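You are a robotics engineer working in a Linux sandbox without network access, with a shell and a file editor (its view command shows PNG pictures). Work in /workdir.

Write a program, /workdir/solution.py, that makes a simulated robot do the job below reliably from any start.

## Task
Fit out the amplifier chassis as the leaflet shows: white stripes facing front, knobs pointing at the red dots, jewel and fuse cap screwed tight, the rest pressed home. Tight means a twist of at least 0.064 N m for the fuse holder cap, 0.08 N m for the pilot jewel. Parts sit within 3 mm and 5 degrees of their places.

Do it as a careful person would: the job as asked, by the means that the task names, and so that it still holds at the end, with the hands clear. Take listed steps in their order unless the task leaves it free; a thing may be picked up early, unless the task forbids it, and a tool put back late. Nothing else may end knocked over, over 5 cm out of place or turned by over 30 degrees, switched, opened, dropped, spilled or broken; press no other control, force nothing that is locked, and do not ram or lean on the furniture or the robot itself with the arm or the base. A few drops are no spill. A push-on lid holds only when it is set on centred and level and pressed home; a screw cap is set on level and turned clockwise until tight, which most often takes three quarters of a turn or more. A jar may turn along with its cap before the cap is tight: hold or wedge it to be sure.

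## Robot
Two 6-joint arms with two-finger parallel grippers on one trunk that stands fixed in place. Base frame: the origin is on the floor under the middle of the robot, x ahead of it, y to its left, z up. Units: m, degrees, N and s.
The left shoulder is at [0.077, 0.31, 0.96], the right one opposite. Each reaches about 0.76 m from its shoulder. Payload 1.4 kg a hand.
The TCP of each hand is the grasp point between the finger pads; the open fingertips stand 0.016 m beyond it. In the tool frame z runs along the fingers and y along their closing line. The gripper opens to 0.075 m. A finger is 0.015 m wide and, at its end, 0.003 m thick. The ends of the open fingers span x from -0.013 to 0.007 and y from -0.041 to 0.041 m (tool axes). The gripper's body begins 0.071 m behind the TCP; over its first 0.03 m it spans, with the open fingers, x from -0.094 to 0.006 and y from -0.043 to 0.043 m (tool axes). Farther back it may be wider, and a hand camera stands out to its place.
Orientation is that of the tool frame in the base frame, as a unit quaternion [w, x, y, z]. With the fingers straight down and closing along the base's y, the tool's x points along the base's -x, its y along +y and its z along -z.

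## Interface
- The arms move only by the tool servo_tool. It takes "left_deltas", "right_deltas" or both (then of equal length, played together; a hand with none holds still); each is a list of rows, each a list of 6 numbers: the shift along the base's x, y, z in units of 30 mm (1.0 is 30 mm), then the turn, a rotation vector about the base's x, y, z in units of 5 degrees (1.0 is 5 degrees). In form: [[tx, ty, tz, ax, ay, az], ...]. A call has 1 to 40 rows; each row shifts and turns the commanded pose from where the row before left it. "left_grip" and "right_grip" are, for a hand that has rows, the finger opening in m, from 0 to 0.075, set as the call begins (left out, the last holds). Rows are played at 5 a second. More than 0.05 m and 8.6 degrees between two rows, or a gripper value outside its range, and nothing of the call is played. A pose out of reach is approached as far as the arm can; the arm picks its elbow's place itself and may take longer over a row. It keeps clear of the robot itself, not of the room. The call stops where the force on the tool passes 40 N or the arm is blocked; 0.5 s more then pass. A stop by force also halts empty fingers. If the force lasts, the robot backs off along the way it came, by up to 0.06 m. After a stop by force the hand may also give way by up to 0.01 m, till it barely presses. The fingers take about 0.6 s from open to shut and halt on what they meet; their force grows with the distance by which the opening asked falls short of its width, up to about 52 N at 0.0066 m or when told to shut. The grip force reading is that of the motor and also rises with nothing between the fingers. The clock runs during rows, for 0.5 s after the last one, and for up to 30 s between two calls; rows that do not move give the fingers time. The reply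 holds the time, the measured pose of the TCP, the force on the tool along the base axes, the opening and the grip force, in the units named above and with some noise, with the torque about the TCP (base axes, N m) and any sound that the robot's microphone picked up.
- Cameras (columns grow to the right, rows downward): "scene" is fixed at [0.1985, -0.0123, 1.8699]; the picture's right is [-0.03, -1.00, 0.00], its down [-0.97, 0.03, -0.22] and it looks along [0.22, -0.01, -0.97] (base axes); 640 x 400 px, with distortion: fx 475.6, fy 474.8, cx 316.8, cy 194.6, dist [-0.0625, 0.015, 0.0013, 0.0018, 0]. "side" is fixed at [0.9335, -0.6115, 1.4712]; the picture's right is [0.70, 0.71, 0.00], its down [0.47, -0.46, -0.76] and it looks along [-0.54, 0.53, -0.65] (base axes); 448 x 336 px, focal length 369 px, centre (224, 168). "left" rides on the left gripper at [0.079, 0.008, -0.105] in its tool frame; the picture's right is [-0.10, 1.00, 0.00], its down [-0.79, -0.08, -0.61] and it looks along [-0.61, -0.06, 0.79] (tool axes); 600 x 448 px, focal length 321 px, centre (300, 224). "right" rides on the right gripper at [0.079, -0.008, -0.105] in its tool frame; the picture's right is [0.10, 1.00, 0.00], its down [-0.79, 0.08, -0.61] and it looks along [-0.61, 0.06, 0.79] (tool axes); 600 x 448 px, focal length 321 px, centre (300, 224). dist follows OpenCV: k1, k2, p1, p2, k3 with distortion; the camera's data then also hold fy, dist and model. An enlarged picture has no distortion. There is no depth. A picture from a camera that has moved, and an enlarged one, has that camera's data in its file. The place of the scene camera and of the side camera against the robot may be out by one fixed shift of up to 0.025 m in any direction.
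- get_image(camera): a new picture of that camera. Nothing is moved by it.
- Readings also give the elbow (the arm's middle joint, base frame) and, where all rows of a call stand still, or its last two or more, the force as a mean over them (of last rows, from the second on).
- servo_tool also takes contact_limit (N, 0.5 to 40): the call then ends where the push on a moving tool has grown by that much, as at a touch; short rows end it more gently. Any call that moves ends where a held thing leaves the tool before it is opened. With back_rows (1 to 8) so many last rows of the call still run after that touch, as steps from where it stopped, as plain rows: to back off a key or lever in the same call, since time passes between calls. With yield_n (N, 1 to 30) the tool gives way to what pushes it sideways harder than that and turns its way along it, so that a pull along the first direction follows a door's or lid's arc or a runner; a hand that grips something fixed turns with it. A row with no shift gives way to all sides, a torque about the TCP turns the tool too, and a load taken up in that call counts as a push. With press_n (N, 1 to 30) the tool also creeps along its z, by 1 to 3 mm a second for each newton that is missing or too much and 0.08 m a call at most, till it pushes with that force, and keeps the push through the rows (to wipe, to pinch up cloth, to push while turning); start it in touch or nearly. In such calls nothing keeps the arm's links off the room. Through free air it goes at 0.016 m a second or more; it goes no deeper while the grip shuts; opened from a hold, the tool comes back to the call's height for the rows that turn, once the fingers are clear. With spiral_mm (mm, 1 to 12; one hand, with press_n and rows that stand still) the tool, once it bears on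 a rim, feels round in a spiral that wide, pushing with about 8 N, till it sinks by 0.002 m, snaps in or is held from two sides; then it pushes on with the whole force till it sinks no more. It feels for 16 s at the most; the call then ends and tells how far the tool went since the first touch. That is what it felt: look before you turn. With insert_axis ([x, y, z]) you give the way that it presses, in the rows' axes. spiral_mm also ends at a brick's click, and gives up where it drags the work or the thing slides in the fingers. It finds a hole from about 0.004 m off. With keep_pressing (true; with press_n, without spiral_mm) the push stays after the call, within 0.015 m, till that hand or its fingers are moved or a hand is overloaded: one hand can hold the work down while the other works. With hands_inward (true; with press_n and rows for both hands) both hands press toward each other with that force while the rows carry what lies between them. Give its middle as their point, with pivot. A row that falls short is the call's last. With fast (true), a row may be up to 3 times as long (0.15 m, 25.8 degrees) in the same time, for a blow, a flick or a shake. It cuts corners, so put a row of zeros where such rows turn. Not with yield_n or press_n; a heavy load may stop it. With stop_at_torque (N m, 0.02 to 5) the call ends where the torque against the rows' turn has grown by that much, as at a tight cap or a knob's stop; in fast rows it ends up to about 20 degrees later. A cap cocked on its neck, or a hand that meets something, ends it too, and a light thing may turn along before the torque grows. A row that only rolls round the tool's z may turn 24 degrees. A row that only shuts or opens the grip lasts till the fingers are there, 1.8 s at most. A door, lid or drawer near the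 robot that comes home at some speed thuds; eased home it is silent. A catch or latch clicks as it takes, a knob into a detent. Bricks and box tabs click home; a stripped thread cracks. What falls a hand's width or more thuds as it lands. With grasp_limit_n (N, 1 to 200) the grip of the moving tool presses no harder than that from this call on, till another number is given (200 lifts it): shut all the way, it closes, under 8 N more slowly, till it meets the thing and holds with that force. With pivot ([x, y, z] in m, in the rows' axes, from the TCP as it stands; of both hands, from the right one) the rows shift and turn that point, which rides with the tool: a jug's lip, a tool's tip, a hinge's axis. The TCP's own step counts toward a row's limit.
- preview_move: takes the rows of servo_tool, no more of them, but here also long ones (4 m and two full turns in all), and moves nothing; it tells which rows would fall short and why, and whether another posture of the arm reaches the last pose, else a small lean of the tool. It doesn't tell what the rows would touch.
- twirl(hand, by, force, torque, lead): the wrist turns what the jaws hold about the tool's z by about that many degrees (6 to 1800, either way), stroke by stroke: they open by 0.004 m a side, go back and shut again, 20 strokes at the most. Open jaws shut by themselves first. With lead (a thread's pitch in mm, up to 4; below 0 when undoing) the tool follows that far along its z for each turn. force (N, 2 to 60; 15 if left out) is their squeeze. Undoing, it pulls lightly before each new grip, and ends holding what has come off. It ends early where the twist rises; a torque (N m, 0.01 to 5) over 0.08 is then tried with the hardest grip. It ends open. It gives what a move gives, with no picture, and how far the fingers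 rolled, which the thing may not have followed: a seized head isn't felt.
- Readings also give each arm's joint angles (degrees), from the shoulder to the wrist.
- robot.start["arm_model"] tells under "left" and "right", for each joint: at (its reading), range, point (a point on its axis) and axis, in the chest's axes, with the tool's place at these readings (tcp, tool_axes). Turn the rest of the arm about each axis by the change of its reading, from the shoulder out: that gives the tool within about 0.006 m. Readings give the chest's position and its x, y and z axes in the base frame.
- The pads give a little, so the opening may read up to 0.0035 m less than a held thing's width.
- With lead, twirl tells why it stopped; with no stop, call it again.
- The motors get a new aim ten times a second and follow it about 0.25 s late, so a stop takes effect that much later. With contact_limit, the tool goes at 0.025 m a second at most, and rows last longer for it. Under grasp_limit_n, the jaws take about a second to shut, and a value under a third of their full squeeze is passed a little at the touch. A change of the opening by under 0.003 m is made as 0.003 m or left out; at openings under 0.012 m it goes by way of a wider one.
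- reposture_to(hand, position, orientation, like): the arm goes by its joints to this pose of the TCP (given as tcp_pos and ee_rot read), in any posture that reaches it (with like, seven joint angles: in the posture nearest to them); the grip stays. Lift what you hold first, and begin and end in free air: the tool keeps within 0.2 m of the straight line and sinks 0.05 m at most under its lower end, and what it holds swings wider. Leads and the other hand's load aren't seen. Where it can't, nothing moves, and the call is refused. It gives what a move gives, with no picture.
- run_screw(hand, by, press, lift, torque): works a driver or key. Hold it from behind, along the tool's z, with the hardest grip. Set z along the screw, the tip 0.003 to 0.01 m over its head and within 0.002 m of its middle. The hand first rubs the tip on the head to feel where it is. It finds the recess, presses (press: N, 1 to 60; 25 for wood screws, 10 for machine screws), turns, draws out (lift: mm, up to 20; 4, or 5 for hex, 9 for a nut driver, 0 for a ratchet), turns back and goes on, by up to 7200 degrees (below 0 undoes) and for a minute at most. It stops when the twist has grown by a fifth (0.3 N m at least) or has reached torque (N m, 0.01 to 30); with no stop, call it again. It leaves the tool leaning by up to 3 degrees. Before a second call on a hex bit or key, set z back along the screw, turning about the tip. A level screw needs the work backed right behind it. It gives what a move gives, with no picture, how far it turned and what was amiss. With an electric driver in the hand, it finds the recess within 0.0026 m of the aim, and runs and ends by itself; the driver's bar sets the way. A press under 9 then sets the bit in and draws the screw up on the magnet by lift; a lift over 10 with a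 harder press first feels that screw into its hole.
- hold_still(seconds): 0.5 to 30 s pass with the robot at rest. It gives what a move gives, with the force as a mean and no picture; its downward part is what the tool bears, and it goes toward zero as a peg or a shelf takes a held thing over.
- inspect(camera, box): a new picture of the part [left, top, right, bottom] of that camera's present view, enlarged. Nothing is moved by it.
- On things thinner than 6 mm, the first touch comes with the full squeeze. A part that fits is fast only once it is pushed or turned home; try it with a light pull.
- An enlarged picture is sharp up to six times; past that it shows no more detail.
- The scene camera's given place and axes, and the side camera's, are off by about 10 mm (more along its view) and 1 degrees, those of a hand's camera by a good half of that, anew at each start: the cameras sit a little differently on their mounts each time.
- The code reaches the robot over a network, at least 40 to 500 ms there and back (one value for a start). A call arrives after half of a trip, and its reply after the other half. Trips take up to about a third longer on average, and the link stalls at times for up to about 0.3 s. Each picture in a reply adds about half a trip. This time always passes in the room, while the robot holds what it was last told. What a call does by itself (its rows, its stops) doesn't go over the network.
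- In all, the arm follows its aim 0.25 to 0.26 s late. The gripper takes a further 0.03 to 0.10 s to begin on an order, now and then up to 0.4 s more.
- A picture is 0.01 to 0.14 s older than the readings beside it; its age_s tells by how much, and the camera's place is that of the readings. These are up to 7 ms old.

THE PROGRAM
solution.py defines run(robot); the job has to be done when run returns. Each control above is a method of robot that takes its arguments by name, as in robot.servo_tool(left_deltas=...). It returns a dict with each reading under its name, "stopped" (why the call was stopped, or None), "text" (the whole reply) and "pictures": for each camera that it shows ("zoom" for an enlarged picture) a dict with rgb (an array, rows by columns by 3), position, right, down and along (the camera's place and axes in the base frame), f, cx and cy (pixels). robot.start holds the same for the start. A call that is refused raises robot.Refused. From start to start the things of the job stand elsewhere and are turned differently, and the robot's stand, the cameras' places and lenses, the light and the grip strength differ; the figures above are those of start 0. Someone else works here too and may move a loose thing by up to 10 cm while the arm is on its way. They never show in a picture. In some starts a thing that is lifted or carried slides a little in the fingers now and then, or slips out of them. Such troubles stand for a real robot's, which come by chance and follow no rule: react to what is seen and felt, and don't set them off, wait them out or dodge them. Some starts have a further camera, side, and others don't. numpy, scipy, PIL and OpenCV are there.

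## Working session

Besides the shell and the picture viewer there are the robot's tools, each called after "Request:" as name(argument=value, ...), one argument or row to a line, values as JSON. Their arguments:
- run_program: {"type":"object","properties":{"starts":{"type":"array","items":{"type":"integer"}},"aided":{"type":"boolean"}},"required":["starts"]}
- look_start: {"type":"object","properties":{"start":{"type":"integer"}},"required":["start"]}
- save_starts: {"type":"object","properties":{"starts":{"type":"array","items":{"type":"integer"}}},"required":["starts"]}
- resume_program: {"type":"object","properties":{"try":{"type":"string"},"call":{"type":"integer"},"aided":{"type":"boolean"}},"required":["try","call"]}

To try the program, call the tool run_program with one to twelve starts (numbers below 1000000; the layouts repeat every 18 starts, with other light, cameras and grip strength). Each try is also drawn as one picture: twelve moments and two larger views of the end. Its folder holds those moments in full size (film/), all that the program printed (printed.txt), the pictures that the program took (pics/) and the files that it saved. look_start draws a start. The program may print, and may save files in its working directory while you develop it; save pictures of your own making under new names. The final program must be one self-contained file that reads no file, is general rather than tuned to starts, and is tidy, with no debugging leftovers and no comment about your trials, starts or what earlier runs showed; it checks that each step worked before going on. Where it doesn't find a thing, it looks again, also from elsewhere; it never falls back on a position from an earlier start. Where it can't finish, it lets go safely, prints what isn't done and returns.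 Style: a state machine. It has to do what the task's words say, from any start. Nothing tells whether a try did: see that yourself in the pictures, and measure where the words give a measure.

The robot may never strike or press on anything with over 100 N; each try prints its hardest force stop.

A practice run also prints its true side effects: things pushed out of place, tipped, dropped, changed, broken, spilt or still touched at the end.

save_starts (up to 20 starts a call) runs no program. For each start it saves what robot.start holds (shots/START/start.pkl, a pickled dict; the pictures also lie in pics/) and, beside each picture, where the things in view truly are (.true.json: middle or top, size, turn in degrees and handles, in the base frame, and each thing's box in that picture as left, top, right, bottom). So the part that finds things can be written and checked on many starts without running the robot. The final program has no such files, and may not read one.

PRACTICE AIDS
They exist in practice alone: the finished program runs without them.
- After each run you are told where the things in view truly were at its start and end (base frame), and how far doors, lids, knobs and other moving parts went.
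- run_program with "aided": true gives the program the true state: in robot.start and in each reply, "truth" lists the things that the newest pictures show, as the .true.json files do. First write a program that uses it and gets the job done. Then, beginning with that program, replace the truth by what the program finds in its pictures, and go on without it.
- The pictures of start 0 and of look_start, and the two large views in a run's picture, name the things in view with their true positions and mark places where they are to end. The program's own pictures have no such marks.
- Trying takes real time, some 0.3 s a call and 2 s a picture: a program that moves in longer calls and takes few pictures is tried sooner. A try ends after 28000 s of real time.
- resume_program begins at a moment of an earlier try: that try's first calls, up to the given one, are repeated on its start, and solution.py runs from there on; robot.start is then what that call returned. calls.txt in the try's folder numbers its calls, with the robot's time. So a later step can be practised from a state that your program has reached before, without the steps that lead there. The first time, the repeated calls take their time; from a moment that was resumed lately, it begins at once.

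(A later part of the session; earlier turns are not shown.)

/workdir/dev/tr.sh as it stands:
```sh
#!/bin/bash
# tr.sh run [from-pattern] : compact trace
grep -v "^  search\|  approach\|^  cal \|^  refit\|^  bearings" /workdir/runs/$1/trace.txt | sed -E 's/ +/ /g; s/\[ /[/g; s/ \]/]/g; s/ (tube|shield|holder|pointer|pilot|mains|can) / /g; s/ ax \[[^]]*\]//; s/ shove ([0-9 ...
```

```bash
cd /workdir; cat src/00_head.py src/50_robot.py
```

```text
"""Fit out the amplifier chassis in the order of the leaflet.

All poses are 4 x 4 matrices in the frame of the chassis: origin in the middle of its top plate,
x to the back, y to the left, z up. The lettering on the plate ties every camera, and through the
hand cameras both arms, to that frame. Lengths are in metres and angles in radians.
"""
import base64
import zlib
from contextlib import suppress
from dataclasses import dataclass, field

import cv2
import numpy as np
from scipy.optimize import least_squares

MM = 1e-3
DEG = np.pi / 180
UP = np.array([0.0, 0.0, 1.0])
SIDES = {"left": 1, "right": -1}


class Trouble(Exception):
    """A step did not work out; the state machine looks again and goes on from what it sees."""


class Stopped(Trouble):
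    """The robot cut a move short."""


def trace(*args):  #DEV
    pass  #DEV


def record(*args, **more):  #DEV
    pass  #DEV


# ---------------------------------------------------------------------------------------------
# Rigid motions
# ---------------------------------------------------------------------------------------------

def unit(v):
    return v / np.maximum(np.linalg.norm(v, axis=-1, keepdims=True), 1e-12)


def wrap(angle):
    return (angle + np.pi) % (2 * np.pi) - np.pi


def length(v):
    return np.linalg.norm(v, axis=-1)


def rotation(vector):
    vector = np.asarray(vector, float)
    angle = length(vector)[..., None, None]
    skew = np.cross(np.eye(3), unit(vector)[..., None, :])
    return np.eye(3) + np.sin(angle) * skew + (1 - np.cos(angle)) * skew @ skew


def rotation_vector(matrix):
    skew = np.array([matrix[2, 1] - matrix[1, 2], matrix[0, 2] - matrix[2, 0], matrix[1, 0] - matrix[0, 1]]) / 2
    sine = np.linalg.norm(skew)
    return skew * np.arctan2(sine, (np.trace(matrix[:3, :3]) - 1) / 2) / max(sine, 1e-12)


def frame(axes=np.eye(3), origin=(0, 0, 0)):
    """Pose(s) from axes (as columns) and origin."""
    axes, origin = np.asarray(axes, float), np.asarray(origin, float)
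    pose = np.zeros(np.broadcast_shapes(axes.shape[:-2], origin.shape[:-1]) + (4, 4))
    pose[..., :3, :3], pose[..., :3, 3], pose[..., 3, 3] = axes, origin, 1
    return pose


def turn(axis, angle):
    """Pose(s) of a turn about the axis with that index."""
    angle = np.asarray(angle, float)
    pose = np.tile(np.eye(4), angle.shape + (1, 1))
    i, j = (axis + 1) % 3, (axis + 2) % 3
    pose[..., i, i] = pose[..., j, j] = np.cos(angle)
    pose[..., j, i], pose[..., i, j] = np.sin(angle), -np.sin(angle)
    return pose


def shift(x=0.0, y=0.0, z=0.0):
    return frame(origin=np.stack(np.broadcast_arrays(x, y, z), -1))


def nudge(six):
    """Pose from a shift and a rotation vector."""
    return frame(rotation(six[3:]), six[:3])


def invert(pose):
    axes = np.swapaxes(pose[..., :3, :3], -1, -2)
    return frame(axes, -(axes @ pose[..., :3, 3:])[..., 0])


def carry(pose, points):
    """Points given in the frame of the pose(s), in the outer frame."""
    points = np.asarray(points, float)
    moved = points @ np.swapaxes(pose[..., :3, :3], -1, -2)
    return moved + (pose[..., :3, 3] if points.ndim == 1 else pose[..., None, :3, 3])


def gap(start, end):
    """Shift and rotation vector, both in the outer axes, that lead from one pose to another."""
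    return np.r_[end[:3, 3] - start[:3, 3], rotation_vector(end[:3, :3] @ start[:3, :3].T)]


def advance(pose, six):
    """The pose after a shift and a turn about its own origin, both in the outer axes."""
    return frame(rotation(six[..., 3:]) @ pose[..., :3, :3], pose[..., :3, 3] + six[..., :3])


def heading(pose):
    return np.arctan2(pose[..., 1, 0], pose[..., 0, 0])


# ---------------------------------------------------------------------------------------------
# The robot: cameras and arms in the frame of the chassis
# ---------------------------------------------------------------------------------------------

ROUGH_BASE = shift(-.585, 0, -.797)


class Camera:
    """Takes enlarged pictures of places."""

    def __init__(self, robot, name):
        picture = robot.start["pictures"][name]
        self.robot, self.name = robot, name
        self.whole, self.distortion = View.of(picture), picture.get("dist", (0, 0))[:2]
        self.whites = []

    @property
    def white(self):
        """The colour of the top plate in this camera's pictures."""
        return np.median(self.whites, 0)

    def balance(self, view):
        pixels = view.project(np.stack(np.meshgrid(np.linspace(-.09, .02, 12), np.linspace(-.16, .16, 30), 0), -1))
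        u, v = pixels[view.shows(pixels)].astype(int).T
        if len(u) > 100 and len(self.whites) < 9:
            self.whites.append(np.percentile(view.rgb[v, u], 55, axis=0))

    def place(self, read=None):
        """The camera's true pose, given the one that came with its latest picture."""
        raise NotImplementedError

    def outline(self):
        """The camera's whole view from where it is now, without a new picture."""
        return self.whole.at(self.place())

    def raw_pixels(self, points):
        view = self.outline()
        flat = np.clip((view.project(points) - view.centre) / view.focal, -1.5, 1.5)
        square = (flat ** 2).sum(-1, keepdims=True)
        return view.centre + view.focal * flat * (1 + self.distortion[0] * square + self.distortion[1] * square ** 2)

    def take(self, middle, zoom):
        half = self.whole.size / zoom / 2
        middle = np.clip(middle, half, self.whole.size - half)
        box = [round(float(edge), 2) for edge in (*(middle - half), *(middle + half))]
        view = View.of(self.robot.inspect(camera=self.name, box=box)["pictures"]["zoom"])
        return view.at(self.place(view.pose))

    def shoot(self, points, most=6.0):
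        """One picture of these points, as large as it can be."""
        pixels = np.clip(self.raw_pixels(points), 0, self.whole.size)
        low, high = pixels.min(0), pixels.max(0)
        return self.take((low + high) / 2, np.clip((self.whole.size / (high - low + 6)).min(), 1.05, most))

    def map(self, height, low, high, resolution):
        """A top view of a level rectangle, pieced together from as many pictures as it takes."""
        view = self.outline()
        grid = np.stack(np.meshgrid(*np.linspace(low, high, 40).T, height), -1).reshape(-1, 3)
        zoom = np.clip(resolution * np.median(view.depth(grid)) / view.focal, 1.05, 6)
        pixels = self.raw_pixels(grid)
        pixels, step = pixels[view.shows(pixels)], .9 * view.size / zoom
        tiles = []
        if len(pixels):
            count = np.ceil((np.ptp(pixels, axis=0) + 1) / step)
            corner = (pixels.min(0) + pixels.max(0) - count * step) / 2
            tiles = [self.take(corner + (cell + .5) * step, zoom) for cell in np.unique((pixels - corner) // step, axis=0)]
        return stitch(top_view(tiles[0].eye if tiles else view.eye, height, low, high, resolution), tiles)


class FixedCamera(Camera):
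    """A camera in the room."""

    def __init__(self, robot, name):
        super().__init__(robot, name)
        self.pose = ROUGH_BASE @ self.whole.pose

    def place(self, read=None):
        return self.pose

    def register(self, lettering):
        """Finds the camera's true pose by the lettering; tells whether that worked."""
        ahead = carry(self.pose @ invert(self.whole.pose), (.58, 0, 0))[:2]
        view = self.map(0, ahead - (.2, .42), ahead + (.2, .42), 1200)
        found = lettering.locate(view, .26, np.arange(-15, 16, 3) * DEG, [1], (.03, .03))
        if found:
            self.pose = found[0] @ invert(view.pose) @ self.pose
            view = self.map(0, (-.1, -.17), (.05, .17), 2400)
            found = lettering.refine(view, (.05, .05), False)
        if found:
            self.pose = found[0] @ invert(view.pose) @ self.pose
            self.balance(view.at(found[0]))
        return bool(found)

    def robot_base(self):
        """The robot's level base frame, as far as this camera's given place tells it."""
        level = turn(2, heading(self.pose @ invert(self.whole.pose)))
        return shift(*self.pose[:3, 3] - carry(level, self.whole.eye)) @ level


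class HandCamera(Camera):
    def __init__(self, robot, arm):
        super().__init__(robot, arm.side)
        self.arm = arm

    def place(self, read=None):
        if read is not None:
            self.arm.track(read @ invert(self.arm.model.nominal_mount))
        return self.arm.tool @ self.arm.model.mount


class Arm:
    """One arm with its gripper and its camera, moved and read in true poses."""
    ROW = np.array([.03] * 3 + [5 * DEG] * 3)

    def __init__(self, robot, side):
        self.robot, self.side = robot, side
        self.origin = shift(.06, .3 * SIDES[side], .96)
        self.rest = np.array([80 * SIDES[side], -5, 75, 60, 0, 0]) * DEG
        self.camera = HandCamera(robot, self)
        self.q, self.lag, self.snaps = None, np.zeros(6), 0
        self.read(robot.start)
        self.aim, self.opening = self.reading, self.width
        self.model = ArmModel(ROUGH_BASE @ self.origin, invert(self.aim) @ self.camera.whole.pose)

    def read(self, reply):
        w, *axis = reply[self.side + "_ee_rot"]
        angle = 2 * np.arctan2(np.linalg.norm(axis), w)
        self.reply, self.width = reply, reply[self.side + "_grip_width"]
        self.snaps += any("heard" in line and "snap" in line for line in reply["text"].splitlines())
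        self.track(frame(rotation(unit(np.array(axis)) * angle), reply[self.side + "_tcp_pos"]))

    def track(self, reading):
        q = inverse(invert(self.origin) @ reading)
        if self.q is not None:
            self.lag = np.clip(self.lag + q - self.q, -ArmModel.BACKLASH, ArmModel.BACKLASH)
        self.q, self.reading = q, reading

    @property
    def tool(self):
        return self.model.tool(self.q, self.lag)

    @property
    def aimed(self):
        return inverse(invert(self.origin) @ self.aim)

    @property
    def parked(self):
        return np.abs(self.q - self.rest).max() < 5 * DEG

    def play(self, steps, grip=None, **options):
        """Plays steps of the aim, given in the robot's axes."""
        if grip is not None:
            self.opening = options[self.side + "_grip"] = float(np.clip(grip, 0, .075))
        for first in range(0, len(steps), 40):
            rows = np.array(steps[first:first + 40])
            self.read(self.robot.servo_tool(**{self.side + "_deltas": (rows / self.ROW).tolist()}, **options))
            for row in rows:
                self.aim = advance(self.aim, row)
            if self.reply["stopped"]:
                reason = self.reply["stopped"]
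                self.regain()
                raise Stopped(reason)

    def regain(self):
        """Sets the aim to where the arm is; a stop leaves it at an unknown place nearby."""
        self.aim, reply = self.reading, self.reply
        try:
            self.read(self.robot.reposture_to(hand=self.side, position=reply[self.side + "_tcp_pos"],
                                              orientation=reply[self.side + "_ee_rot"], like=reply[self.side + "_joint angles"]))
        except self.robot.Refused as refusal:  #DEV
            trace("refused", refusal)  #DEV
        except self.robot.Refused:
            pass

    def steps_through(self, angles, stretch=1):
        """Steps of the aim through these motor angles."""
        aims = [self.aim, *(self.origin @ forward(np.asarray(angles)))]
        steps = []
        for before, after in zip(aims, aims[1:]):
            step = gap(before, after)
            count = int(max(length(step[:3]) / .048, length(step[3:]) / (8.4 * DEG)) / stretch) + 1
            steps += [step / count] * count
        return steps

    def follow(self, waypoints, **options):
        """Moves through motor angles along straight lines between them, easing in and out."""
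        angles = np.array([self.q, *waypoints])
        fine = np.concatenate([np.linspace(a, b, 12, endpoint=False) for a, b in zip(angles, angles[1:])] + [angles[-1:]])
        tools = forward(fine)
        lengths = [max(length(step[:3]) / .044, length(step[3:]) / (7.8 * DEG), 1e-6) for step in map(gap, tools, tools[1:])]
        along = np.r_[0, np.cumsum(lengths)]
        speeds = np.ones(int(along[-1]) + 2)
        speeds[[0, -1]] = .5
        stations = np.cumsum(speeds) / speeds.sum() * along[-1]
        self.play(self.steps_through(np.stack([np.interp(stations, along, joint) for joint in fine.T], -1)), **options)

    def glide(self, tool, speed=.06, slack=0.0):
        """Moves along a straight line to a true pose."""
        start = self.tool
        whole = gap(start, tool)
        count = int(max(length(whole[:3]), .25 * length(whole[3:])) / (.2 * speed)) + 1
        tools = advance(start, np.linspace(0, whole, count + 1)[1:])
        self.play(self.steps_through(self.model.motor_angles(tools) + slack))

    def approach(self, tool, way, distances):
        """Closes in on a true pose along `way`; tells by how much the joints trail their aim in doing so."""
        slack = np.zeros(6)
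        for index, distance in enumerate(distances):
            station = shift(*-way * distance) @ tool
            aim = self.model.motor_angles(station) + slack
            self.play(self.steps_through([(self.aimed + aim) / 2, aim]))
            trace(f"    approach {distance / MM:.0f} off", (gap(station, self.tool) / np.repeat([MM, DEG], 3)).round(1))  #DEV
            if index and length(gap(self.tool, station)[:3]) > 8 * MM:
                raise Trouble("something is in the hand's way")
            slack += (self.aimed - self.q + self.lag - slack) * (.7 if index else 1)
        return slack

    def settle(self, tool, tolerance=MM, tries=2):
        """Shifts the aim till the tool rests at a true pose; tells how far it is still off."""
        for _ in range(tries):
            if length(gap(self.tool, tool)[:3] * (1, 1, .6)) > tolerance:
                change = self.model.motor_angles(tool) - self.model.motor_angles(self.tool)
                self.play(self.steps_through([self.aimed + .8 * change]))
        return length(gap(self.tool, tool)[:3])

    def give(self, q, force, point):
        """How far the aim has to lie beyond the motor angles q for the hand to press with forces at a point."""
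        axes, lever = self.model.base[:3, :3], point - self.model.tool(q)[:3, 3]
        return np.concatenate([force @ axes, np.cross(lever, force) @ axes], -1) @ jacobian(q) / STIFFNESS

    def shove(self, q, force, point):
        """Presses down briefly, leaning the push only as far as the soft joints need to bear it."""
        lean = np.stack(np.meshgrid(*[np.linspace(-.5, .5, 21)] * 2), -1).reshape(-1, 2)
        give = self.give(q, force * np.c_[lean, -np.ones(len(lean))], point)
        strain = np.maximum((np.abs(give) / MOST_GIVE).max(1), 1) - np.minimum(joint_room(q + give), 0) / (10 * DEG)
        best = np.argmin(strain + 4 * (lean ** 2).sum(1))
        trace(f"  shove {force} lean {lean[best]} give {(give[best] / DEG).round(1)} room {joint_room(q + give[best]) / DEG:.0f}")  #DEV
        self.play(self.steps_through(q + np.outer((.2, .4, .4, 1, 1, .4, .03), give[best]), 3), fast=True)

    def grip(self, opening, force=200):
        self.play([np.zeros(6)] * (1 if opening else 2), opening, grasp_limit_n=force)

    def balls(self, q, load=None, opening=None):
        """Balls that fill the fingers, the rest of the hand, what it holds and the arm at these motor angles."""
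        hand = np.vstack([finger_balls(self.width if opening is None else opening), BODY, np.zeros((0, 4)) if load is None else load])
        return np.concatenate([carry_balls(self.model.tool(q), hand), arm_balls(self.model.base, q)], -2)

    def solids(self):
        """The room that the other arm has to leave this one."""
        balls = [] if self.parked else self.balls(self.q)
        return [Solid.cylinder(shift(*centre), radius + .015, -radius - .015, radius + .015)
                for *centre, radius in balls if radius != 19 * MM and (radius > .01 or radius < 2 * MM)]

    def route(self, goal, solids, load=None, opening=None):
        """Waypoints to motor angles that keep off the solids, the more so the farther from both ends; or None."""
        ends = self.balls(np.array([self.q, goal]), load, opening)
        tight = clearance(ends, solids)

        def clear(start, end):
            balls = self.balls(np.linspace(start, end, 2 + int(np.abs(end - start).max() / (1.5 * DEG))), load, opening)
            away = length(balls[:, None, 0, :3] - ends[:, 0, :3])
            return (clearance(balls, solids) >= np.minimum((tight + .15 * away).min(1) - 1.5 * MM, .018)).all()

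        def travel(vias):
            return np.abs(np.diff([self.q, *vias, goal], axis=0) * (1, 1, 1, .7, .7, .4)).sum()

        if joint_room(goal) < -2 * DEG:
            return None
        rises = np.outer((0, 4, 8, 13, 19, 26, 35), (0, -1, 0, .6, 0, 0))
        swerves = np.random.default_rng(0).normal((0, -15, 10, 5, 0, 0), (8, 10, 15, 15, 12, 8), (40, 6))
        for detours in (rises[:1], rises, np.vstack([rises, swerves])):
            firsts, lasts = ([via for via in np.clip(end + detours * DEG, JOINT_LOW + DEG, JOINT_HIGH - DEG) if clear(end, via)]
                             for end in (self.q, goal))
            pairs = sorted(((first, last) for first in firsts for last in lasts), key=travel)
            for first, last in pairs[:50] + pairs[50::8]:
                if clear(first, last):
                    return [first, last, goal]
        return None

    def move(self, goal, solids, load=None, opening=None):
        route = self.route(goal, solids, load, opening)
        if not route:
            raise Trouble("no clear way for the arm")
        self.follow(route, grip=opening)

    def outlooks(self, target, distances, solids, aside=(12 * DEG, 24 * DEG), count=8000):
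        """Motor angles at which the camera has the target beside the fingers, and where the camera is then."""
        low, high = (-np.pi, 0, -np.pi, aside[0], distances[0]), (np.pi, 70 * DEG, np.pi, aside[1], distances[1])
        yaw, pitch, roll, tilt, distance = np.random.default_rng(0).uniform(low, high, (count, 5)).T
        axes = turn(2, yaw) @ turn(1, np.pi - pitch) @ turn(2, roll)
        cameras = axes @ self.model.mount @ turn(0, tilt)
        eyes = target - cameras[:, :3, 2] * distance[:, None]
        q = self.model.motor_angles(shift(*(eyes - cameras[:, :3, 3]).T) @ axes)
        able = (joint_room(q) > 8 * DEG) & (np.abs(q[:, 4]) < 62 * DEG) & (np.abs(q[:, 5]) < 95 * DEG)
        able[able] = clearance(self.balls(q[able]), solids, .04) > .03
        return q[able], eyes[able]

    def sight(self, view, found):
        """Corrects the arm's model by a pose of its camera that the lettering has given."""
        if found:
            self.model.learn(self.q, self.lag, *found[:2])
            self.camera.balance(view.at(found[0]))
```

```bash
cd /workdir; dev/tr.sh 026_start25 | cut -c1-200 | tail -n +150 | head -40; echo; echo ======; dev/tr.sh 026_start29 | grep -v "^ drift\|^== survey\|^== choose\|^== tick" | cut -c1-170 | head -170
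```

```text
 screwed 720 M [0.02, -0.07, 0.05] [-0.3 0. 1.1]
 screwed 900 M [-0.06, -0.07, 0.08] [0. -1.3 3.7]
 screwed 1080 M [-0.02, -0.04, 0.18] [0.7 2.4 0.9]
 screwed 1121 M [-0.05, -0.09, 0.21] [-1.3 0.2 0.7]
 stopped at -2 stopped in row 2 (left hand): the torque grew by the amount asked; the commanded pose is now the measured one
 screwed 1121 M [-0.02, 0.07, -0.02] [-0.5 -0.1 3.8]
== inspect jewel #451 t=668
 seated jewel [-62.1 74.7 19.3] e0.38 c0.28 s1.00 moved [-0.1 -0.3 -1.7] 0d ERR [-0.1 -0.3 -0.7] tilt 0/0 yaw -43.0
 angle 0.0
== tick_off jewel #454 t=671
END 455 676.0 cpu 47

======
== calibrate bulb #0 t=0
 seen bulb [-121.9 -325. -38.] e0.42 c0.98 s0.87 moved [0. -0. 0.] 0d ERR [0.1 -0. 0.] tilt 0/0 yaw -90.0
plan bulb [-122. -325. -38.] right slant 28 tool [-5. 0. 29.] roll 0.00 start 0.59 total 1.28 direct
== pick bulb #60 t=80
 seen bulb [-122.1 -324.7 -37.6] e0.54 c0.87 s0.84 moved [-0.4 0.1 0.4] 0d ERR [-0.1 0.3 0.4] tilt 0/0 yaw -90.0
 grip 10.8 of 12.0 off [0.5 0.6 -0.3 0.1 0. -0.1]
== seat bulb #68 t=108
 held bulb [-62.1 74.3 48.8] e0.41 c-0.56 s0.83 moved [0.3 0.1 0.3] 4d ERR [0.9 -0.7 0.8] tilt 4/0 yaw -38.0
 felt [0.2 0.2 2.7]
 held bulb [-61.5 75.4 15.1] e0.32 c-0.59 s0.68 moved [0.3 0.2 -0.4] 0d ERR [0.5 0.4 0.1] tilt 1/4 yaw -38.0
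== fasten bulb #81 t=126
 shove 16 [0.1 6.3 3.7 6.3 -0. 0.1] room 14
 >>> # 82 ['heard: snap']
 pressed z 1.3
 seen fuse [-122.5 -244.3 -37.] e0.42 c0.13 s0.79 moved [0. 0. 0.] 0d ERR [-0.5 0.7 0.] tilt 0/0 yaw -90.0
plan fuse [-122. -244. -37.] right slant 35 tool [-3. 0. 34.] roll 0.00 start 0.15 total 0.67 direct
== pick fuse #94 t=140
 seen fuse [-121.9 -244.7 -37.4] e0.52 c-0.18 s0.75 moved [0.4 0.4 -0.4] 2d ERR [0.1 0.3 -0.4] tilt 2/0 yaw -90.0
 grip 5.4 of 6.2 off [0.6 0.4 0.4 0.2 -0.5 0.3]
== seat fuse #102 t=153
 held fuse [-68.9 150.6 49.9] e0.48 c0.04 s0.79 moved [-0.1 -0.4 0.1] 1d ERR [1.1 -0.4 -0.1] tilt 1/2 yaw -90.0
 felt [0.2 -0.5 -1.7]
 sink 1.5 N [0.1 -0.9 -7.8]
 held fuse [-68.2 149. 8.3] e0.39 c0.09 s0.27 moved [-0.2 0. 0.1] 2d ERR [-0.2 -1. -0.7] tilt 2/1 yaw -90.0
== fasten fuse #118 t=175
 stroke 0 of 0 left slant 0 [-0. -0. 40.]
 grip 5.1 of 6.2 off [1.4 -0.5 -1.4 -0.2 -0.4 -0.1]
 shove 12 [-0. 4.1 2.3 1.7 -2.7 -0.2] room 14
 pressed z -12.5
== inspect fuse #128 t=194
 seated fuse [-68. 149.8 3.8] e0.22 c0.60 s0.37 moved [-0. -0.2 -1.2] 0d ERR [-0. -0.2 -0.2] tilt 0/0 yaw -88.0
 angle 0.0
 seen jewel [-197. -334.7 -30.1] e0.36 c0.79 s1.00 moved [0. -0. -0.] 0d ERR [0. 0.3 -0.1] tilt 91/95 yaw -115.0
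plan jewel [-197. -335. -30.] right slant 42 tool [-7. 0. 15.] roll -0.00 start 0.68 total 1.53 direct
== pick jewel #141 t=213
 seen jewel [-197.7 -335.4 -30.2] e0.40 c0.55 s1.00 moved [-0.9 -0. 0.1] 1d ERR [-0.7 -0.4 -0.2] tilt 94/95 yaw -115.0
 grip 22.2 of 23.6 off [0.1 -0.2 -0.1 0.2 0. -0.]
== seat jewel #151 t=226
 held jewel [-59.4 74.5 47.2] e0.27 c0.70 s0.96 moved [1. -0.4 -0.4] 2d ERR [-0.4 -0.5 0.2] tilt 2/1 yaw 135.0
 felt [0.2 0.6 7.5]
 held jewel [-62.6 75.1 22.3] e0.27 c0.70 s0.94 moved [-0.2 0.3 -0.5] 1d ERR [-0.6 0.1 -0.7] tilt 1/0 yaw 135.0
== screw jewel #166 t=250
 stroke -140 of -1120 left slant 28 [-1. -3. 16.]
 grip 23.7 of 23.6 off [0.4 -0.7 -3.4 -0.3 -0.1 0.2]
 screwed 140 M [-0.07, 0.07, 0.16] [-0.3 -5.4 -4.3]
 screwed 280 M [0.02, 0.18, 0.02] [0.4 -3. 2.4]
 screwed 420 M [-0.03, -0.05, 0.01] [-0.2 -3.2 2.8]
 screwed 560 M [0.01, 0.29, 0.02] [0.5 -2.3 2.5]
 screwed 700 M [-0.03, 0.43, 0.06] [0.1 -3.3 0.6]
 screwed 840 M [-0.02, 0.03, 0.06] [0.7 -1.3 1.7]
 screwed 980 M [-0.06, 0.2, 0.04] [0.3 -2.5 2.2]
 screwed 1120 M [-0.05, 0.0, 0.35] [0.6 3.3 0.7]
 stopped at -3 stopped in row 2 (left hand): the torque grew by the amount asked; the commanded pose is now the measured one
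 screwed 1120 M [0.07, 0.0, 0.0] [0.6 -0.3 4.]
== inspect jewel #211 t=360
 seated jewel [-62.1 74.8 19.2] e0.35 c0.36 s1.00 moved [-0.1 -0.2 -1.8] 1d ERR [-0.1 -0.2 -0.8] tilt 1/0 yaw 140.0
 angle 0.0
 seen fuse cap [-182.2 -265. -32.] e0.39 c0.95 s1.00 moved [-0.1 -0.1 -0.] 0d ERR [-0.2 -0. -0.] tilt 0/0 yaw -90.0
plan fuse cap [-182. -265. -32.] right slant 35 tool [-3. 0. 19.] roll 0.00 start 0.37 total 0.87 direct
== pick fuse cap #223 t=367
 seen fuse cap [-181.3 -266.7 -32.4] e0.63 c0.69 s1.00 moved [0.6 -0.9 -0.4] 0d ERR [0.7 -1.7 -0.4] tilt 0/0 yaw -90.0
 grip 18.3 of 19.0 off [2.3 -0.2 -1.4 0.1 -0.4 0.2]
== seat fuse cap #231 t=379
 held fuse cap [-66.6 147.9 45.7] e0.54 c0.79 s0.86 moved [-1. -1.1 1.8] 1d ERR [0.4 -0.1 -0.3] tilt 1/1 yaw 11.0
 felt [0.7 -0. 9.6]
 held fuse cap [-67.1 150.3 19.6] e0.39 c0.94 s0.85 moved [0.3 0.3 -0.1] 0d ERR [0.9 1.3 -0.4] tilt 0/1 yaw 10.0
 felt [-1.4 2.2 10.]
 held fuse cap [-70. 151.8 19.9] e0.45 c0.91 s0.86 moved [-0.3 -0.4 0.1] 1d ERR [0. 0.8 -0.1] tilt 0/1 yaw 10.0
 felt [2.3 -2.3 9.6]
 held fuse cap [-65. 148.6 19.4] e0.45 c0.95 s0.85 moved [0.8 1. -0.4] 1d ERR [0. 2.6 -0.6] tilt 1/1 yaw 10.0
 felt [1.3 1.7 9.2]
 held fuse cap [-66. 152.4 19.1] e0.40 c0.91 s0.85 moved [0.8 0.8 -0.3] 1d ERR [1. 3.4 -0.9] tilt 1/1 yaw 11.0
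 felt [-1.1 -0.4 18.2]
 held fuse cap [-69.2 149.5 27.9] e0.47 c0.86 s0.85 moved [-0.1 -0. -0.] 1d ERR [1.8 2.5 -1.1] tilt 1/1 yaw 12.0
!! Trouble the part does not go in #281
== recover fuse cap #281 t=446
== put_down fuse cap #283 t=451
 gone shield e-0.05 c0.52 s1.00
 seen fuse cap [-210.6 -2.9 -48.1] e0.36 c0.49 s1.00 moved [0. -0. -0.1] 0d ERR [0.4 0.1 -0.1] tilt 0/0 yaw 51.0
plan fuse cap [-211. -3. -48.] left slant 7 tool [-1. 0. 20.] roll 0.00 start 0.25 total 0.48 direct
== pick fuse cap #300 t=465
 seen fuse cap [-210.1 -2.6 -48.] e0.47 c0.54 s1.00 moved [0. 0. 0.] 1d ERR [0.9 0.4 0.] tilt 0/0 yaw 51.0
 grip 18.0 of 19.0 off [-0. 1. -2.3 0.2 -0.2 -0.2]
== seat fuse cap #309 t=483
 held fuse cap [-67.3 150.7 45.4] e0.61 c0.83 s0.79 moved [-0.3 -0.6 2.8] 1d ERR [0.7 -0.3 0.4] tilt 1/1 yaw 69.0
 felt [-1.2 0.3 10.2]
 held fuse cap [-69.8 150.7 20.] e0.55 c0.85 s0.83 moved [0.1 -0.1 0.1] 1d ERR [1.2 0.7 -0.] tilt 1/1 yaw 65.0
 felt [-1.3 2.1 19.7]
 held fuse cap [-69.7 153. 29.9] e0.53 c0.79 s0.87 moved [0.2 0.2 0.6] 1d ERR [1.3 0. -0.1] tilt 0/1 yaw 62.0
!! Trouble the part does not go in #332
== recover fuse cap #332 t=513
== put_down fuse cap #334 t=519
 seen fuse cap [-211.6 150.8 -48.] e0.34 c0.60 s1.00 moved [0. 0. -0.] 0d ERR [0.4 -0.2 -0.] tilt 0/0 yaw 76.0
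plan fuse cap [-212. 151. -48.] left slant 0 tool [-0. 0. 20.] roll 0.00 start 0.21 total 0.47 direct
== pick fuse cap #351 t=534
 seen fuse cap [-211.4 150.4 -48.1] e0.49 c0.60 s1.00 moved [-0. -0.1 -0.1] 1d ERR [0.6 -0.6 -0.1] tilt 0/0 yaw 76.0
 grip 18.0 of 19.0 off [1.5 -0.3 -0.7 -0.1 -0. 0.1]
== seat fuse cap #361 t=550
 held fuse cap [-71.5 148.6 43.2] e0.66 c0.79 s0.80 moved [-0.3 -0.2 0.6] 0d ERR [-0.5 -0.4 0.2] tilt 0/1 yaw 61.0
 felt [-2. 0.6 18.8]
 held fuse cap [-70.4 151.7 29.1] e0.62 c0.82 s0.83 moved [0.5 0.1 0.6] 1d ERR [0.6 0.7 0.1] tilt 1/1 yaw 56.0
!! Trouble the part does not go in #375
== recover fuse cap #375 t=569
== put_down fuse cap #377 t=575
 seen fuse cap [-211.5 150. -48.1] e0.34 c0.60 s1.00 moved [-0. 0. -0.1] 0d ERR [-0.5 0. -0.1] tilt 0/0 yaw 84.0
plan fuse cap [-211. 150. -48.] left slant 0 tool [-0. 0. 20.] roll 0.00 start 0.21 total 0.47 direct
== pick fuse cap #394 t=589
 seen fuse cap [-211.6 149.5 -48.2] e0.48 c0.58 s1.00 moved [-0.1 -0.2 -0.2] 1d ERR [-0.6 -0.5 -0.2] tilt 0/0 yaw 84.0
 grip 18.0 of 19.0 off [0.2 0.3 -0.5 0.1 0.2 0.]
== seat fuse cap #402 t=604
 held fuse cap [-71.7 149.9 41.7] e0.67 c0.81 s0.78 moved [-0.2 -0.2 0.5] 1d ERR [-0.7 -0.1 -0.3] tilt 0/0 yaw 73.0
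 felt [0.9 -0.7 7.3]
 held fuse cap [-67.9 150. 17.] e0.55 c0.85 s0.81 moved [0.1 -0. -0.1] 1d ERR [0.1 -0. 0.] tilt 0/0 yaw 69.0
== screw fuse cap #417 t=625
 stroke -180 of -1120 left slant 7 [0. 0. 15.]
 grip 18.9 of 19.0 off [1.1 0.4 -1.6 -0.1 0.1 -0.]
 screwed 180 M [-0.09, -0.04, 0.08] [-0. 0.2 -2.7]
 screwed 360 M [0.08, 0.01, 0.19] [1.7 2.5 -3.4]
 screwed 540 M [0.11, 0.15, 0.26] [1.3 0.4 -1.3]
 screwed 720 M [0.06, 0.09, 0.21] [0.8 1.3 -3.3]
 screwed 900 M [0.08, 0.13, 0.16] [0.6 0.9 -1.4]
 screwed 1080 M [0.03, 0.25, 0.25] [1.5 1.3 -2.]
 screwed 1121 M [0.15, 0.09, 0.25] [2.8 0.3 1.]
 stopped at -1 stopped in row 2 (left hand): the torque grew by the amount asked; the commanded pose is now the measured one
 screwed 1121 M [0.19, 0.29, 0.01] [0.6 0.4 -0.1]
== inspect fuse cap #457 t=732
 seated fuse cap [-68.1 149.8 14.5] e0.56 c0.97 s1.00 moved [-0.1 -0.2 -0.5] 1d ERR [-0.1 -0.2 0.5] tilt 1/0 yaw 72.0
 angle 0.0
END 461 739.1 cpu 48
```

```bash
cd /workdir; cat src/30_room.py src/40_parts.py | cut -c1-220
```

```text
# ---------------------------------------------------------------------------------------------
# What stands in the arms' way
# ---------------------------------------------------------------------------------------------

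TABLE, TRAY = -58 * MM, -42 * MM


@dataclass
class Solid:
    """A box, widened all round its own z by a radius; a cylinder is such a box without width."""
    pose: np.ndarray
    half: np.ndarray
    radius: float = 0.0

    @classmethod
    def box(cls, low, high, pose=np.eye(4)):
        low, high = np.array(low) * MM, np.array(high) * MM
        return cls(pose @ shift(*(low + high) / 2), (high - low) / 2)

    @classmethod
    def cylinder(cls, pose, radius, foot, top):
        return cls(pose @ shift(z=(foot + top) / 2), np.array([0, 0, (top - foot) / 2]), radius)

    def moved(self, motion):
        return Solid(motion @ self.pose, self.half, self.radius)

    def distance(self, points):
        x, y, z = np.moveaxis(np.abs((points - self.pose[:3, 3]) @ self.pose[:3, :3]) - self.half, -1, 0)
        side = np.hypot(np.maximum(x, 0), np.maximum(y, 0)) + np.minimum(np.maximum(x, y), 0) - self.radius
        return np.hypot(np.maximum(side, 0), np.maximum(z, 0)) + np.minimum(np.maximum(side, z), 0)

    def corners(self, margin=0.0):
        signs = np.array([(x, y, z) for x in (-1, 1) for y in (-1, 1) for z in (-1, 1)])
        rim = (self.radius + margin) * np.c_[np.cos(np.arange(12) * 30 * DEG), np.sin(np.arange(12) * 30 * DEG), np.zeros(12)]
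        return carry(self.pose, ((signs * (self.half + (0, 0, margin)))[:, None] + rim).reshape(-1, 3))

    def top(self):
        return carry(self.pose, self.half * [(1, 1, 1), (1, -1, 1), (-1, -1, 1), (-1, 1, 1)])

    def bounds(self):
        axes = np.abs(self.pose[:3, :3])
        reach = axes @ self.half + self.radius * np.hypot(axes[:, 0], axes[:, 1])
        return self.pose[:3, 3] - reach, self.pose[:3, 3] + reach


def clearance(balls, solids, horizon=.02):
    """The least distance, up to the horizon, between each set of balls (x, y, z, radius) and the solids."""
    flat = balls.reshape(-1, 4)
    least = np.full(len(flat), float(horizon))
    if len(flat):
        low, high = (flat[:, :3] - flat[:, 3:] - horizon).T.copy(), (flat[:, :3] + flat[:, 3:] + horizon).T.copy()
        lowest, highest = low.min(1), high.max(1)
        for solid in solids:
            start, end = solid.bounds()
            if (lowest < end).all() and (highest > start).all():
                near = np.flatnonzero((low[2] < end[2]) & (low[1] < end[1]) & (high[1] > start[1])
                                      & (low[0] < end[0]) & (high[0] > start[0]))
                least[near] = np.minimum(least[near], solid.distance(flat[near, :3]) - flat[near, 3])
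    return least.reshape(balls.shape[:-1]).min(-1, initial=horizon)


def carry_balls(poses, balls):
    centres = carry(poses, balls[..., :3])
    return np.concatenate([centres, np.broadcast_to(balls[..., 3:], centres.shape[:-1] + (1,))], -1)


# Balls that fill a finger (y from its pad outwards) and the rest of the hand, in the tool's frame.
FINGER = MM * np.array([(x, radius, z, radius) for z, radius, row in [
    (14.5, 1.5, (5.5, 1, -3.5)), (11, 2, (5, -7)), (7, 2.5, (4.5, -3, -10)), (-1, 3.5, (3.5, -7, -17)),
    (-11, 5, (2, -12, -25)), (-23, 7, (0, -17, -34)), (-38, 11, (-4, -26, -48)), (-55, 14, (-7, -32, -57, -82)),
] for x in row])
BODY = MM * np.array([(x, y, -73, 19) for x in (-9, -34, -59, -83) for y in (-26, 0, 26)] + [
    (-44, 0, -105, 35), (-44, 0, -135, 35), (-44, 0, -166, 44), (5, 0, -122, 15), (30, 0, -125, 15),
    (56, 0, -128, 15), (88, 0, -128, 26), (80, 0, -112, 21)])
FINGERTIP = 16 * MM


def finger_balls(opening):
    finger = FINGER + np.multiply.outer(opening, [(0, .5, 0, 0)])
    return np.concatenate([finger, finger * (1, -1, 1, 1)], -2)


def arm_balls(base, q):
    """Balls along the upper arm, the forearm and the wrist."""
    _, upper, fore, pitch, *_ = link_frames(q)
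    rows = [(upper, (0, .09, .18), .06), (fore, (0, .06, .12, .18), .055), (pitch, (0, .06), .05)]
    return np.concatenate([carry_balls(base @ link, np.array([(0, 0, z, radius) for z in heights]))
                           for link, heights, radius in rows], -2)


# The chassis: where its sockets are, how high they stand and how wide they are.
OCTAL_SOCKETS = [(60, 50), (60, -12), (60, -74), (-12, 125)]
NOVAL_SOCKETS = [(-2, 20), (-2, -43), (-2, -106)]
SHAFTS = [(-62, -12), (-62, -74), (-62, -136)]
PILOT, FUSE_HOLDER = (-62, 75), (-68, 150)
TABLE_TOP = Solid.box((-275, -700, -200), (250, 700, -58))
PLATE = Solid.box((-100, -180, -58), (100, 180, 0))
LEAFLET = Solid.box((0, -215, 0), (100, 215, 400), shift(.128, 0, TABLE) @ turn(1, 15 * DEG))
FITTINGS = [Solid.box((27, 93, 0), (97, 173, 62)), Solid.box((33, -174, 0), (91, -117, 50))] + [
    Solid.cylinder(shift(x * MM, y * MM), radius * MM, 0, height * MM) for places, radius, height in [
        (OCTAL_SOCKETS, 17, 12.5), (NOVAL_SOCKETS, 11.2, 9), (SHAFTS, 4, 14), ([PILOT], 8, 10), ([FUSE_HOLDER], 7, 10),
    ] for x, y in places]
CHASSIS = [TABLE_TOP, PLATE, LEAFLET] + FITTINGS


# ---------------------------------------------------------------------------------------------
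# The parts: what they look like. A part's frame has its origin in the middle of its foot and z
# along its axis; its stripe faces -x, and a knob points along x.
# ---------------------------------------------------------------------------------------------

# Colours against that of the top plate, as logarithms: brightness, red over green and green over
# blue, each with its spread; last, the share of the pixels that show the surroundings instead.
MATERIALS = {
    "table": ((-.27, .15, .25), (.11, .04, .05), 0),
    "shaded table": ((-.55, .19, .32), (.22, .05, .06), 0),
    "tray": ((-.35, -.16, -.16), (.11, .04, .035), .1),
    "shaded tray": ((-.6, -.18, -.16), (.2, .04, .04), 0),
    "plate": ((-.1, 0, .01), (.18, .025, .03), 0),
    "black": ((-1.45, -.02, -.02), (.35, .1, .1), .1),
    "brown": ((-.9, .46, .28), (.35, .11, .13), .1),
    "blue": ((-.9, -.45, -.56), (.3, .14, .15), .1),
    "red": ((-.95, 1.2, -.07), (.3, .35, .07), .1),
    "wine": ((-1.15, .72, -.04), (.35, .2, .07), .1),
    "white": ((-.03, 0, -.04), (.2, .035, .04), .1),
    "silver": ((-.1, -.01, -.04), (.3, .06, .08), .3),
    "chrome": ((-.7, .06, .05), (.5, .1, .14), .4),
    "anode": ((-.95, .03, .02), (.35, .05, .06), .15),
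    "glass": ((-1, .08, .12), (.35, .1, .14), .4),
}
GROUND = {"table": .3, "shaded table": .2, "tray": .2, "shaded tray": .15}
NAMES = list(MATERIALS)
CIRCLE = np.exp(2j * np.pi * np.arange(32) / 32)


def polygon(half, step=3.0):
    """Points round a polygon, as complex numbers, from the corners of its left half."""
    corners = [complex(x, y) for x, y in half] + [complex(x, -y) for x, y in reversed(half)]
    return np.concatenate([np.linspace(a, b, int(np.ceil(abs(b - a) / step)), endpoint=False)
                           for a, b in zip(corners, corners[1:] + corners[:1])])


def loft(*rows, section=CIRCLE, step=3.0):
    """Faces and edges of a body; each row (height, radius, material) in millimetres ends one band.

    A face is its middle, its normal times its area, and its material. An edge is its middle, its
    span, the normals on its two sides, whether it always shows, and its material.
    """
    rings, materials, seams = [(rows[0][0], 0)], [], []
    for z, radius, material in [*rows, (rows[-1][0], 0, rows[-1][2])]:
        count = int(np.ceil(np.hypot(z - rings[-1][0], radius - rings[-1][1]) / step))
        rings += list(np.linspace(rings[-1], (z, radius), count + 1)[1:])
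        materials += [NAMES.index(material.rstrip("|"))] * count
        seams += [material] * count
    heights, radii = np.array(rings).T[..., None]
    here = MM * np.stack(np.broadcast_arrays(radii * section.real, radii * section.imag, heights), -1)
    beside = np.roll(here, -1, 1)
    areas = np.cross(beside[1:] - here[:-1], here[1:] - beside[:-1]) / 2
    normals = unit(areas)
    materials = np.broadcast_to(np.array(materials)[:, None, None], areas.shape[:2] + (1,))
    faces = np.concatenate([(here[1:] + here[:-1] + beside[1:] + beside[:-1]) / 4, areas, materials], -1)
    edges = []
    seams = (np.array(seams[1:]) != np.array(seams[:-1]))[:, None, None]
    for start, end, one, other, seam, material in [
            (here[:-1], here[1:], normals, np.roll(normals, 1, 1), False, materials),
            (here[1:-1], beside[1:-1], normals[1:], normals[:-1], seams, materials[1:])]:
        sharp = seam | ((one * other).sum(-1, keepdims=True) < .8)
        edges.append(np.concatenate([(start + end) / 2, end - start, one, other, sharp, material], -1).reshape(-1, 14))
    edges = np.vstack(edges)
    return faces.reshape(-1, 7), edges[edges[:, 13] != NAMES.index("anode")]


def disc(z, radius):
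    """A thin mica disc in a tube: only its rim shows."""
    return np.zeros((0, 7)), loft((z, radius, "white"), (z + .1, 0, "white"), step=99)[1]


class Kind:
    """A kind of part, in millimetres.

    `bodies` are what it looks like, `bulk` and `opaque` cylinders (foot, top, radius) that it fills and
    that can't be seen through, `mark` its most telling material and where that is, and `holds` the
    heights at which it can be gripped, with its width there.
    """

    def __init__(self, name, bodies, bulk, opaque, mark, holds):
        self.name, self.mark, self.holds = name, mark, MM * np.array(holds)
        self.faces, self.edges = (np.vstack(arrays) for arrays in zip(*bodies))
        self.length, self.radius = MM * bulk[-1][1], MM * max(radius for *_, radius in bulk)
        self.bulk, self.opaque = ([Solid.cylinder(np.eye(4), MM * radius, MM * foot, MM * top) for foot, top, radius in rows]
                                  for rows in (bulk, opaque))
        self.profile = MM * np.array([(z, radius) for foot, top, radius in bulk
                                      for z in np.linspace(foot, top, 2 + int(top - foot) // 4)])

    def solids(self, pose):
        return [solid.moved(pose) for solid in self.bulk]

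    @property
    def balls(self):
        """Balls that fill the part."""
        heights = np.linspace(.6 * self.radius, self.length - .6 * self.radius, 1 + int(self.length / self.radius))
        return np.array([(0, 0, z, 1.15 * self.radius) for z in heights])

    def middle(self, pose):
        return carry(pose, (0, 0, self.length / 2))

    def flipped(self, pose):
        return pose @ shift(z=self.length) @ turn(1, np.pi)


RECTIFIER = Kind("rectifier tube", [
    loft((0, 4.2, "black"), (11, 4.2, "black"), (11, 15.8, "brown"), (33, 15.8, "brown"), (33, 14.3, "brown"),
         (47, 18.4, "glass"), (93, 18.4, "glass"), (102.5, 15, "chrome"), (107.5, 8, "chrome"), (109, 0, "chrome")),
    loft((46, 8, "anode"), (88, 8, "anode")), disc(45, 15.5), disc(89.3, 15.5),
], [(0, 11, 4.2), (11, 43, 16), (43, 99, 18.5), (99, 109, 13)], [(11, 33, 15.8), (46, 88, 7), (93, 102, 15)], ("brown", 22),
    [(22, 31.6), (58, 36.8), (70, 36.8), (83, 36.8)])
POWER = Kind("power tube", [
    loft((0, 4.2, "black"), (11, 4.2, "black"), (11, 15.8, "black"), (33, 15.8, "black"), (33, 14.2, "black"),
         (73.5, 14.2, "glass"), (83.5, 11.5, "chrome"), (88, 6, "chrome"), (89, 0, "chrome")),
    loft((46, 6.5, "anode"), (69, 6.5, "anode")), disc(45, 12), disc(69.7, 12),
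], [(0, 11, 4.2), (11, 33, 16), (33, 80, 14.3), (80, 89, 10)], [(11, 33, 15.8), (46, 69, 6), (73.5, 83, 12)], ("black", 22),
    [(23, 31.6), (48, 28.4), (57, 28.4), (66, 28.4)])
PREAMP = Kind("preamp tube", [
    loft((7, 8.5, "glass"), (9, 10.3, "glass"), (45, 10.3, "glass"), (51, 8, "chrome"), (54.3, 1.5, "chrome"),
         (57, 1.2, "glass")),
    loft((19.5, 4.8, "anode"), (37.5, 4.8, "anode")), disc(18.7, 8.5), disc(38.3, 8.5),
], [(0, 7, 4), (7, 50, 10.4), (50, 57, 4)], [(19.5, 37.5, 4.5), (45, 51, 8.5)], ("anode", 28.5),
    [(20, 20.6), (29, 20.6), (38, 20.6)])
SHIELD = Kind("tube shield", [
    loft((.2, 12, "anode"), (0, 13.4, "silver"), (8, 13.4, "silver"), (11, 13.4, "silver|"), (60.5, 13.4, "silver"),
         (62, 13.2, "silver|"), (62, 5, "silver"), (62, 0, "chrome")),
], [(0, 62, 13.5)], [(0, 62, 13.4)], ("silver", 31), [(12, 26.8), (26, 26.8), (40, 26.8), (52, 26.8)])
CAPACITOR = Kind("can capacitor", [
    loft((0, 4.2, "black"), (10, 4.2, "black"), (10, 17.4, "blue"), (77.8, 17.4, "blue"), (80, 15.7, "blue"),
         (80, 13.5, "blue"), (80, 0, "white")),
], [(0, 10, 4.2), (10, 80, 17.5)], [(10, 79, 17.2)], ("blue", 45), [(36, 34.8), (52, 34.8), (68, 34.8)])
BULB = Kind("pilot bulb", [
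    loft((0, 4.5, "chrome"), (9, 4.5, "chrome"), (9, 6, "white"), (20, 6, "white"), (24, 4.4, "white"), (26, 1.5, "white")),
], [(0, 9, 4.5), (9, 26, 6)], [(9, 22, 5.5)], ("white", 18), [(15, 12), (17.5, 12), (20, 12)])
FUSE = Kind("mains fuse", [
    loft((0, 3.1, "chrome"), (6, 3.1, "chrome"), (26.5, 3.1, "glass"), (32, 3.1, "chrome")),
], [(0, 32, 3.1)], [(26, 32, 3)], ("chrome", 29), [(16, 6.2), (23, 6.2), (26.5, 6.2), (29.5, 6.2)])
CAP = Kind("fuse holder cap", [
    loft((0, 9.7, "black"), (18.7, 9.7, "black"), (20, 8.6, "black")),
], [(0, 20, 9.5)], [(0, 19, 9.3)], ("black", 10), [(10, 19), (14, 19)])
JEWEL = Kind("pilot jewel", [
    loft((.2, 9, "black"), (0, 11.8, "chrome"), (12, 11.8, "chrome"), (12, 10.3, "chrome"), (24, 10.3, "red"),
         (29.5, 7.7, "red"), (31.5, 4, "red"), (32, 0, "red")),
], [(0, 12, 12), (12, 32, 10.3)], [(0, 12, 11.8), (12, 26, 9.5)], ("red", 21), [(8, 23.6), (11, 23.6), (20, 20.6)])
KNOB = Kind("pointer knob", [
    loft((0, 10.5, "wine"), (4, 10.5, "wine"), (4, 7, "wine"), (10.5, 7, "wine")),
    loft((5, 1, "wine"), (17.4, 1, "wine"), section=polygon([(18.7, .8), (0, 5.9), (-13.8, 4.7)])),
    loft((17.6, 1, "white"), (17.7, 1, "white"), section=polygon([(18.7, .85), (1, .85)])),
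], [(0, 6.5, 10.5), (6.5, 18, 7)], [(0, 4, 10.5), (4, 10, 6.5), (10, 17, 4)], ("wine", 11), [(12, 14), (14, 14), (16, 14)])
TRAY_KIND = Kind("tray", [loft((15.9, 1, "tray"), (16, 1, "tray"), section=polygon([(137.5, 92.5), (-137.5, 92.5)], 8), step=.1)],
                 [(0, 16, 1)], [], ("tray", 16), [])

# The heights between which a part's white stripe runs, and the part's radius there.
STRIPES = {RECTIFIER: (15, 30, 15.8), POWER: (15, 30, 15.8), CAPACITOR: (18, 68, 17.4)}
STRIPE_WIDTH = 4 * MM
THREADED = (CAP, JEWEL)
KINDS = {kind.name: kind for kind in (CAPACITOR, RECTIFIER, POWER, SHIELD, JEWEL, KNOB, PREAMP, CAP, BULB, FUSE)}  #DEV
```

```bash
cd /workdir; ls runs/026_start19/pics | sed -n 18,34p
```

```text
008_zoom.png
009_zoom.json
009_zoom.png
010_zoom.json
010_zoom.png
011_zoom.json
011_zoom.png
012_zoom.json
012_zoom.png
013_zoom.json
013_zoom.png
016_zoom.json
016_zoom.png
018_zoom.json
018_zoom.png
020_zoom.json
020_zoom.png
```

```bash
cd /workdir; cat dev/only.py | head -40; grep -n "inspect" runs/026_start19/calls.txt | sed -n 18,40p | cut -c1-160; cat dev/mont.py | head -30
```

```text
ONLY={0:[14,15,16],19:[10,13],22:[9,12],20:[3,6,14],25:[11,9,12],29:[9,10,12,13]}
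if START==19:
    _cal=Job.calibrate
    def calibrate(self):
        r=_cal(self)
        arm=self.vantage(self.arms,np.array([[.16,0,.1]]),unit(np.array([-1,0,.4])),(.3,.5))
        for y in (.14,0,-.14):
            for z in (.2,.05): arm.camera.shoot(np.array([(.15+.27*z,y+a,z+b) for a in(-.09,.09) for b in(-.08,.08)]))
        return r
    Job.calibrate=calibrate
28:28 33.2 s inspect
30:30 35.9 s inspect
33:33 47.3 s inspect
35:35 49.1 s inspect
37:37 51.5 s inspect
39:39 53.4 s inspect
41:41 57.7 s inspect
43:43 60.4 s inspect
45:45 62.3 s inspect
47:47 67.9 s inspect
49:49 70.8 s inspect
52:52 80.7 s inspect
53:53 80.8 s inspect
54:54 80.9 s inspect
55:55 81.0 s inspect
56:56 81.1 s inspect
57:57 81.2 s inspect
59:59 86.3 s inspect
60:60 86.4 s inspect
61:61 86.5 s inspect
62:62 86.6 s inspect
63:63 86.7 s inspect
64:64 86.8 s inspect
import sys,cv2,glob,numpy as np
def mont(ims,cols,w=None,out='/workdir/dev/v/a.png',labels=None):
    w=w or ims[0].shape[1]
    o=[]
    for i,im in enumerate(ims):
        im=cv2.resize(im,(w,int(im.shape[0]*w/im.shape[1])),interpolation=cv2.INTER_AREA if im.shape[1]>w else cv2.INTER_CUBIC)
        if im.ndim==2: im=cv2.cvtColor(im,cv2.COLOR_GRAY2BGR)
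        if labels: cv2.putText(im,str(labels[i]),(4,16),0,0.5,(0,255,255),1,cv2.LINE_AA)
        o.append(im)
    h=max(i.shape[0] for i in o); o=[np.pad(i,((0,h-i.shape[0]),(0,0),(0,0))) for i in o]
    while len(o)%cols: o.append(np.zeros_like(o[0]))
    cv2.imwrite(out,np.vstack([np.hstack(o[i:i+cols]) for i in range(0,len(o),cols)]))
if __name__=='__main__':
    d=glob.glob(f'/workdir/runs/{sys.argv[1]}*')[0]; cols=int(sys.argv[2]); w=int(sys.argv[3])
    fs=[sorted(glob.glob(f'{d}/pics/{int(n):03d}_*.png'))[0] for n in sys.argv[4:]]
    mont([cv2.imread(f)[::-1,::-1].copy() for f in fs],cols,w,labels=[f.split('/')[-1][:-4] for f in fs])
```

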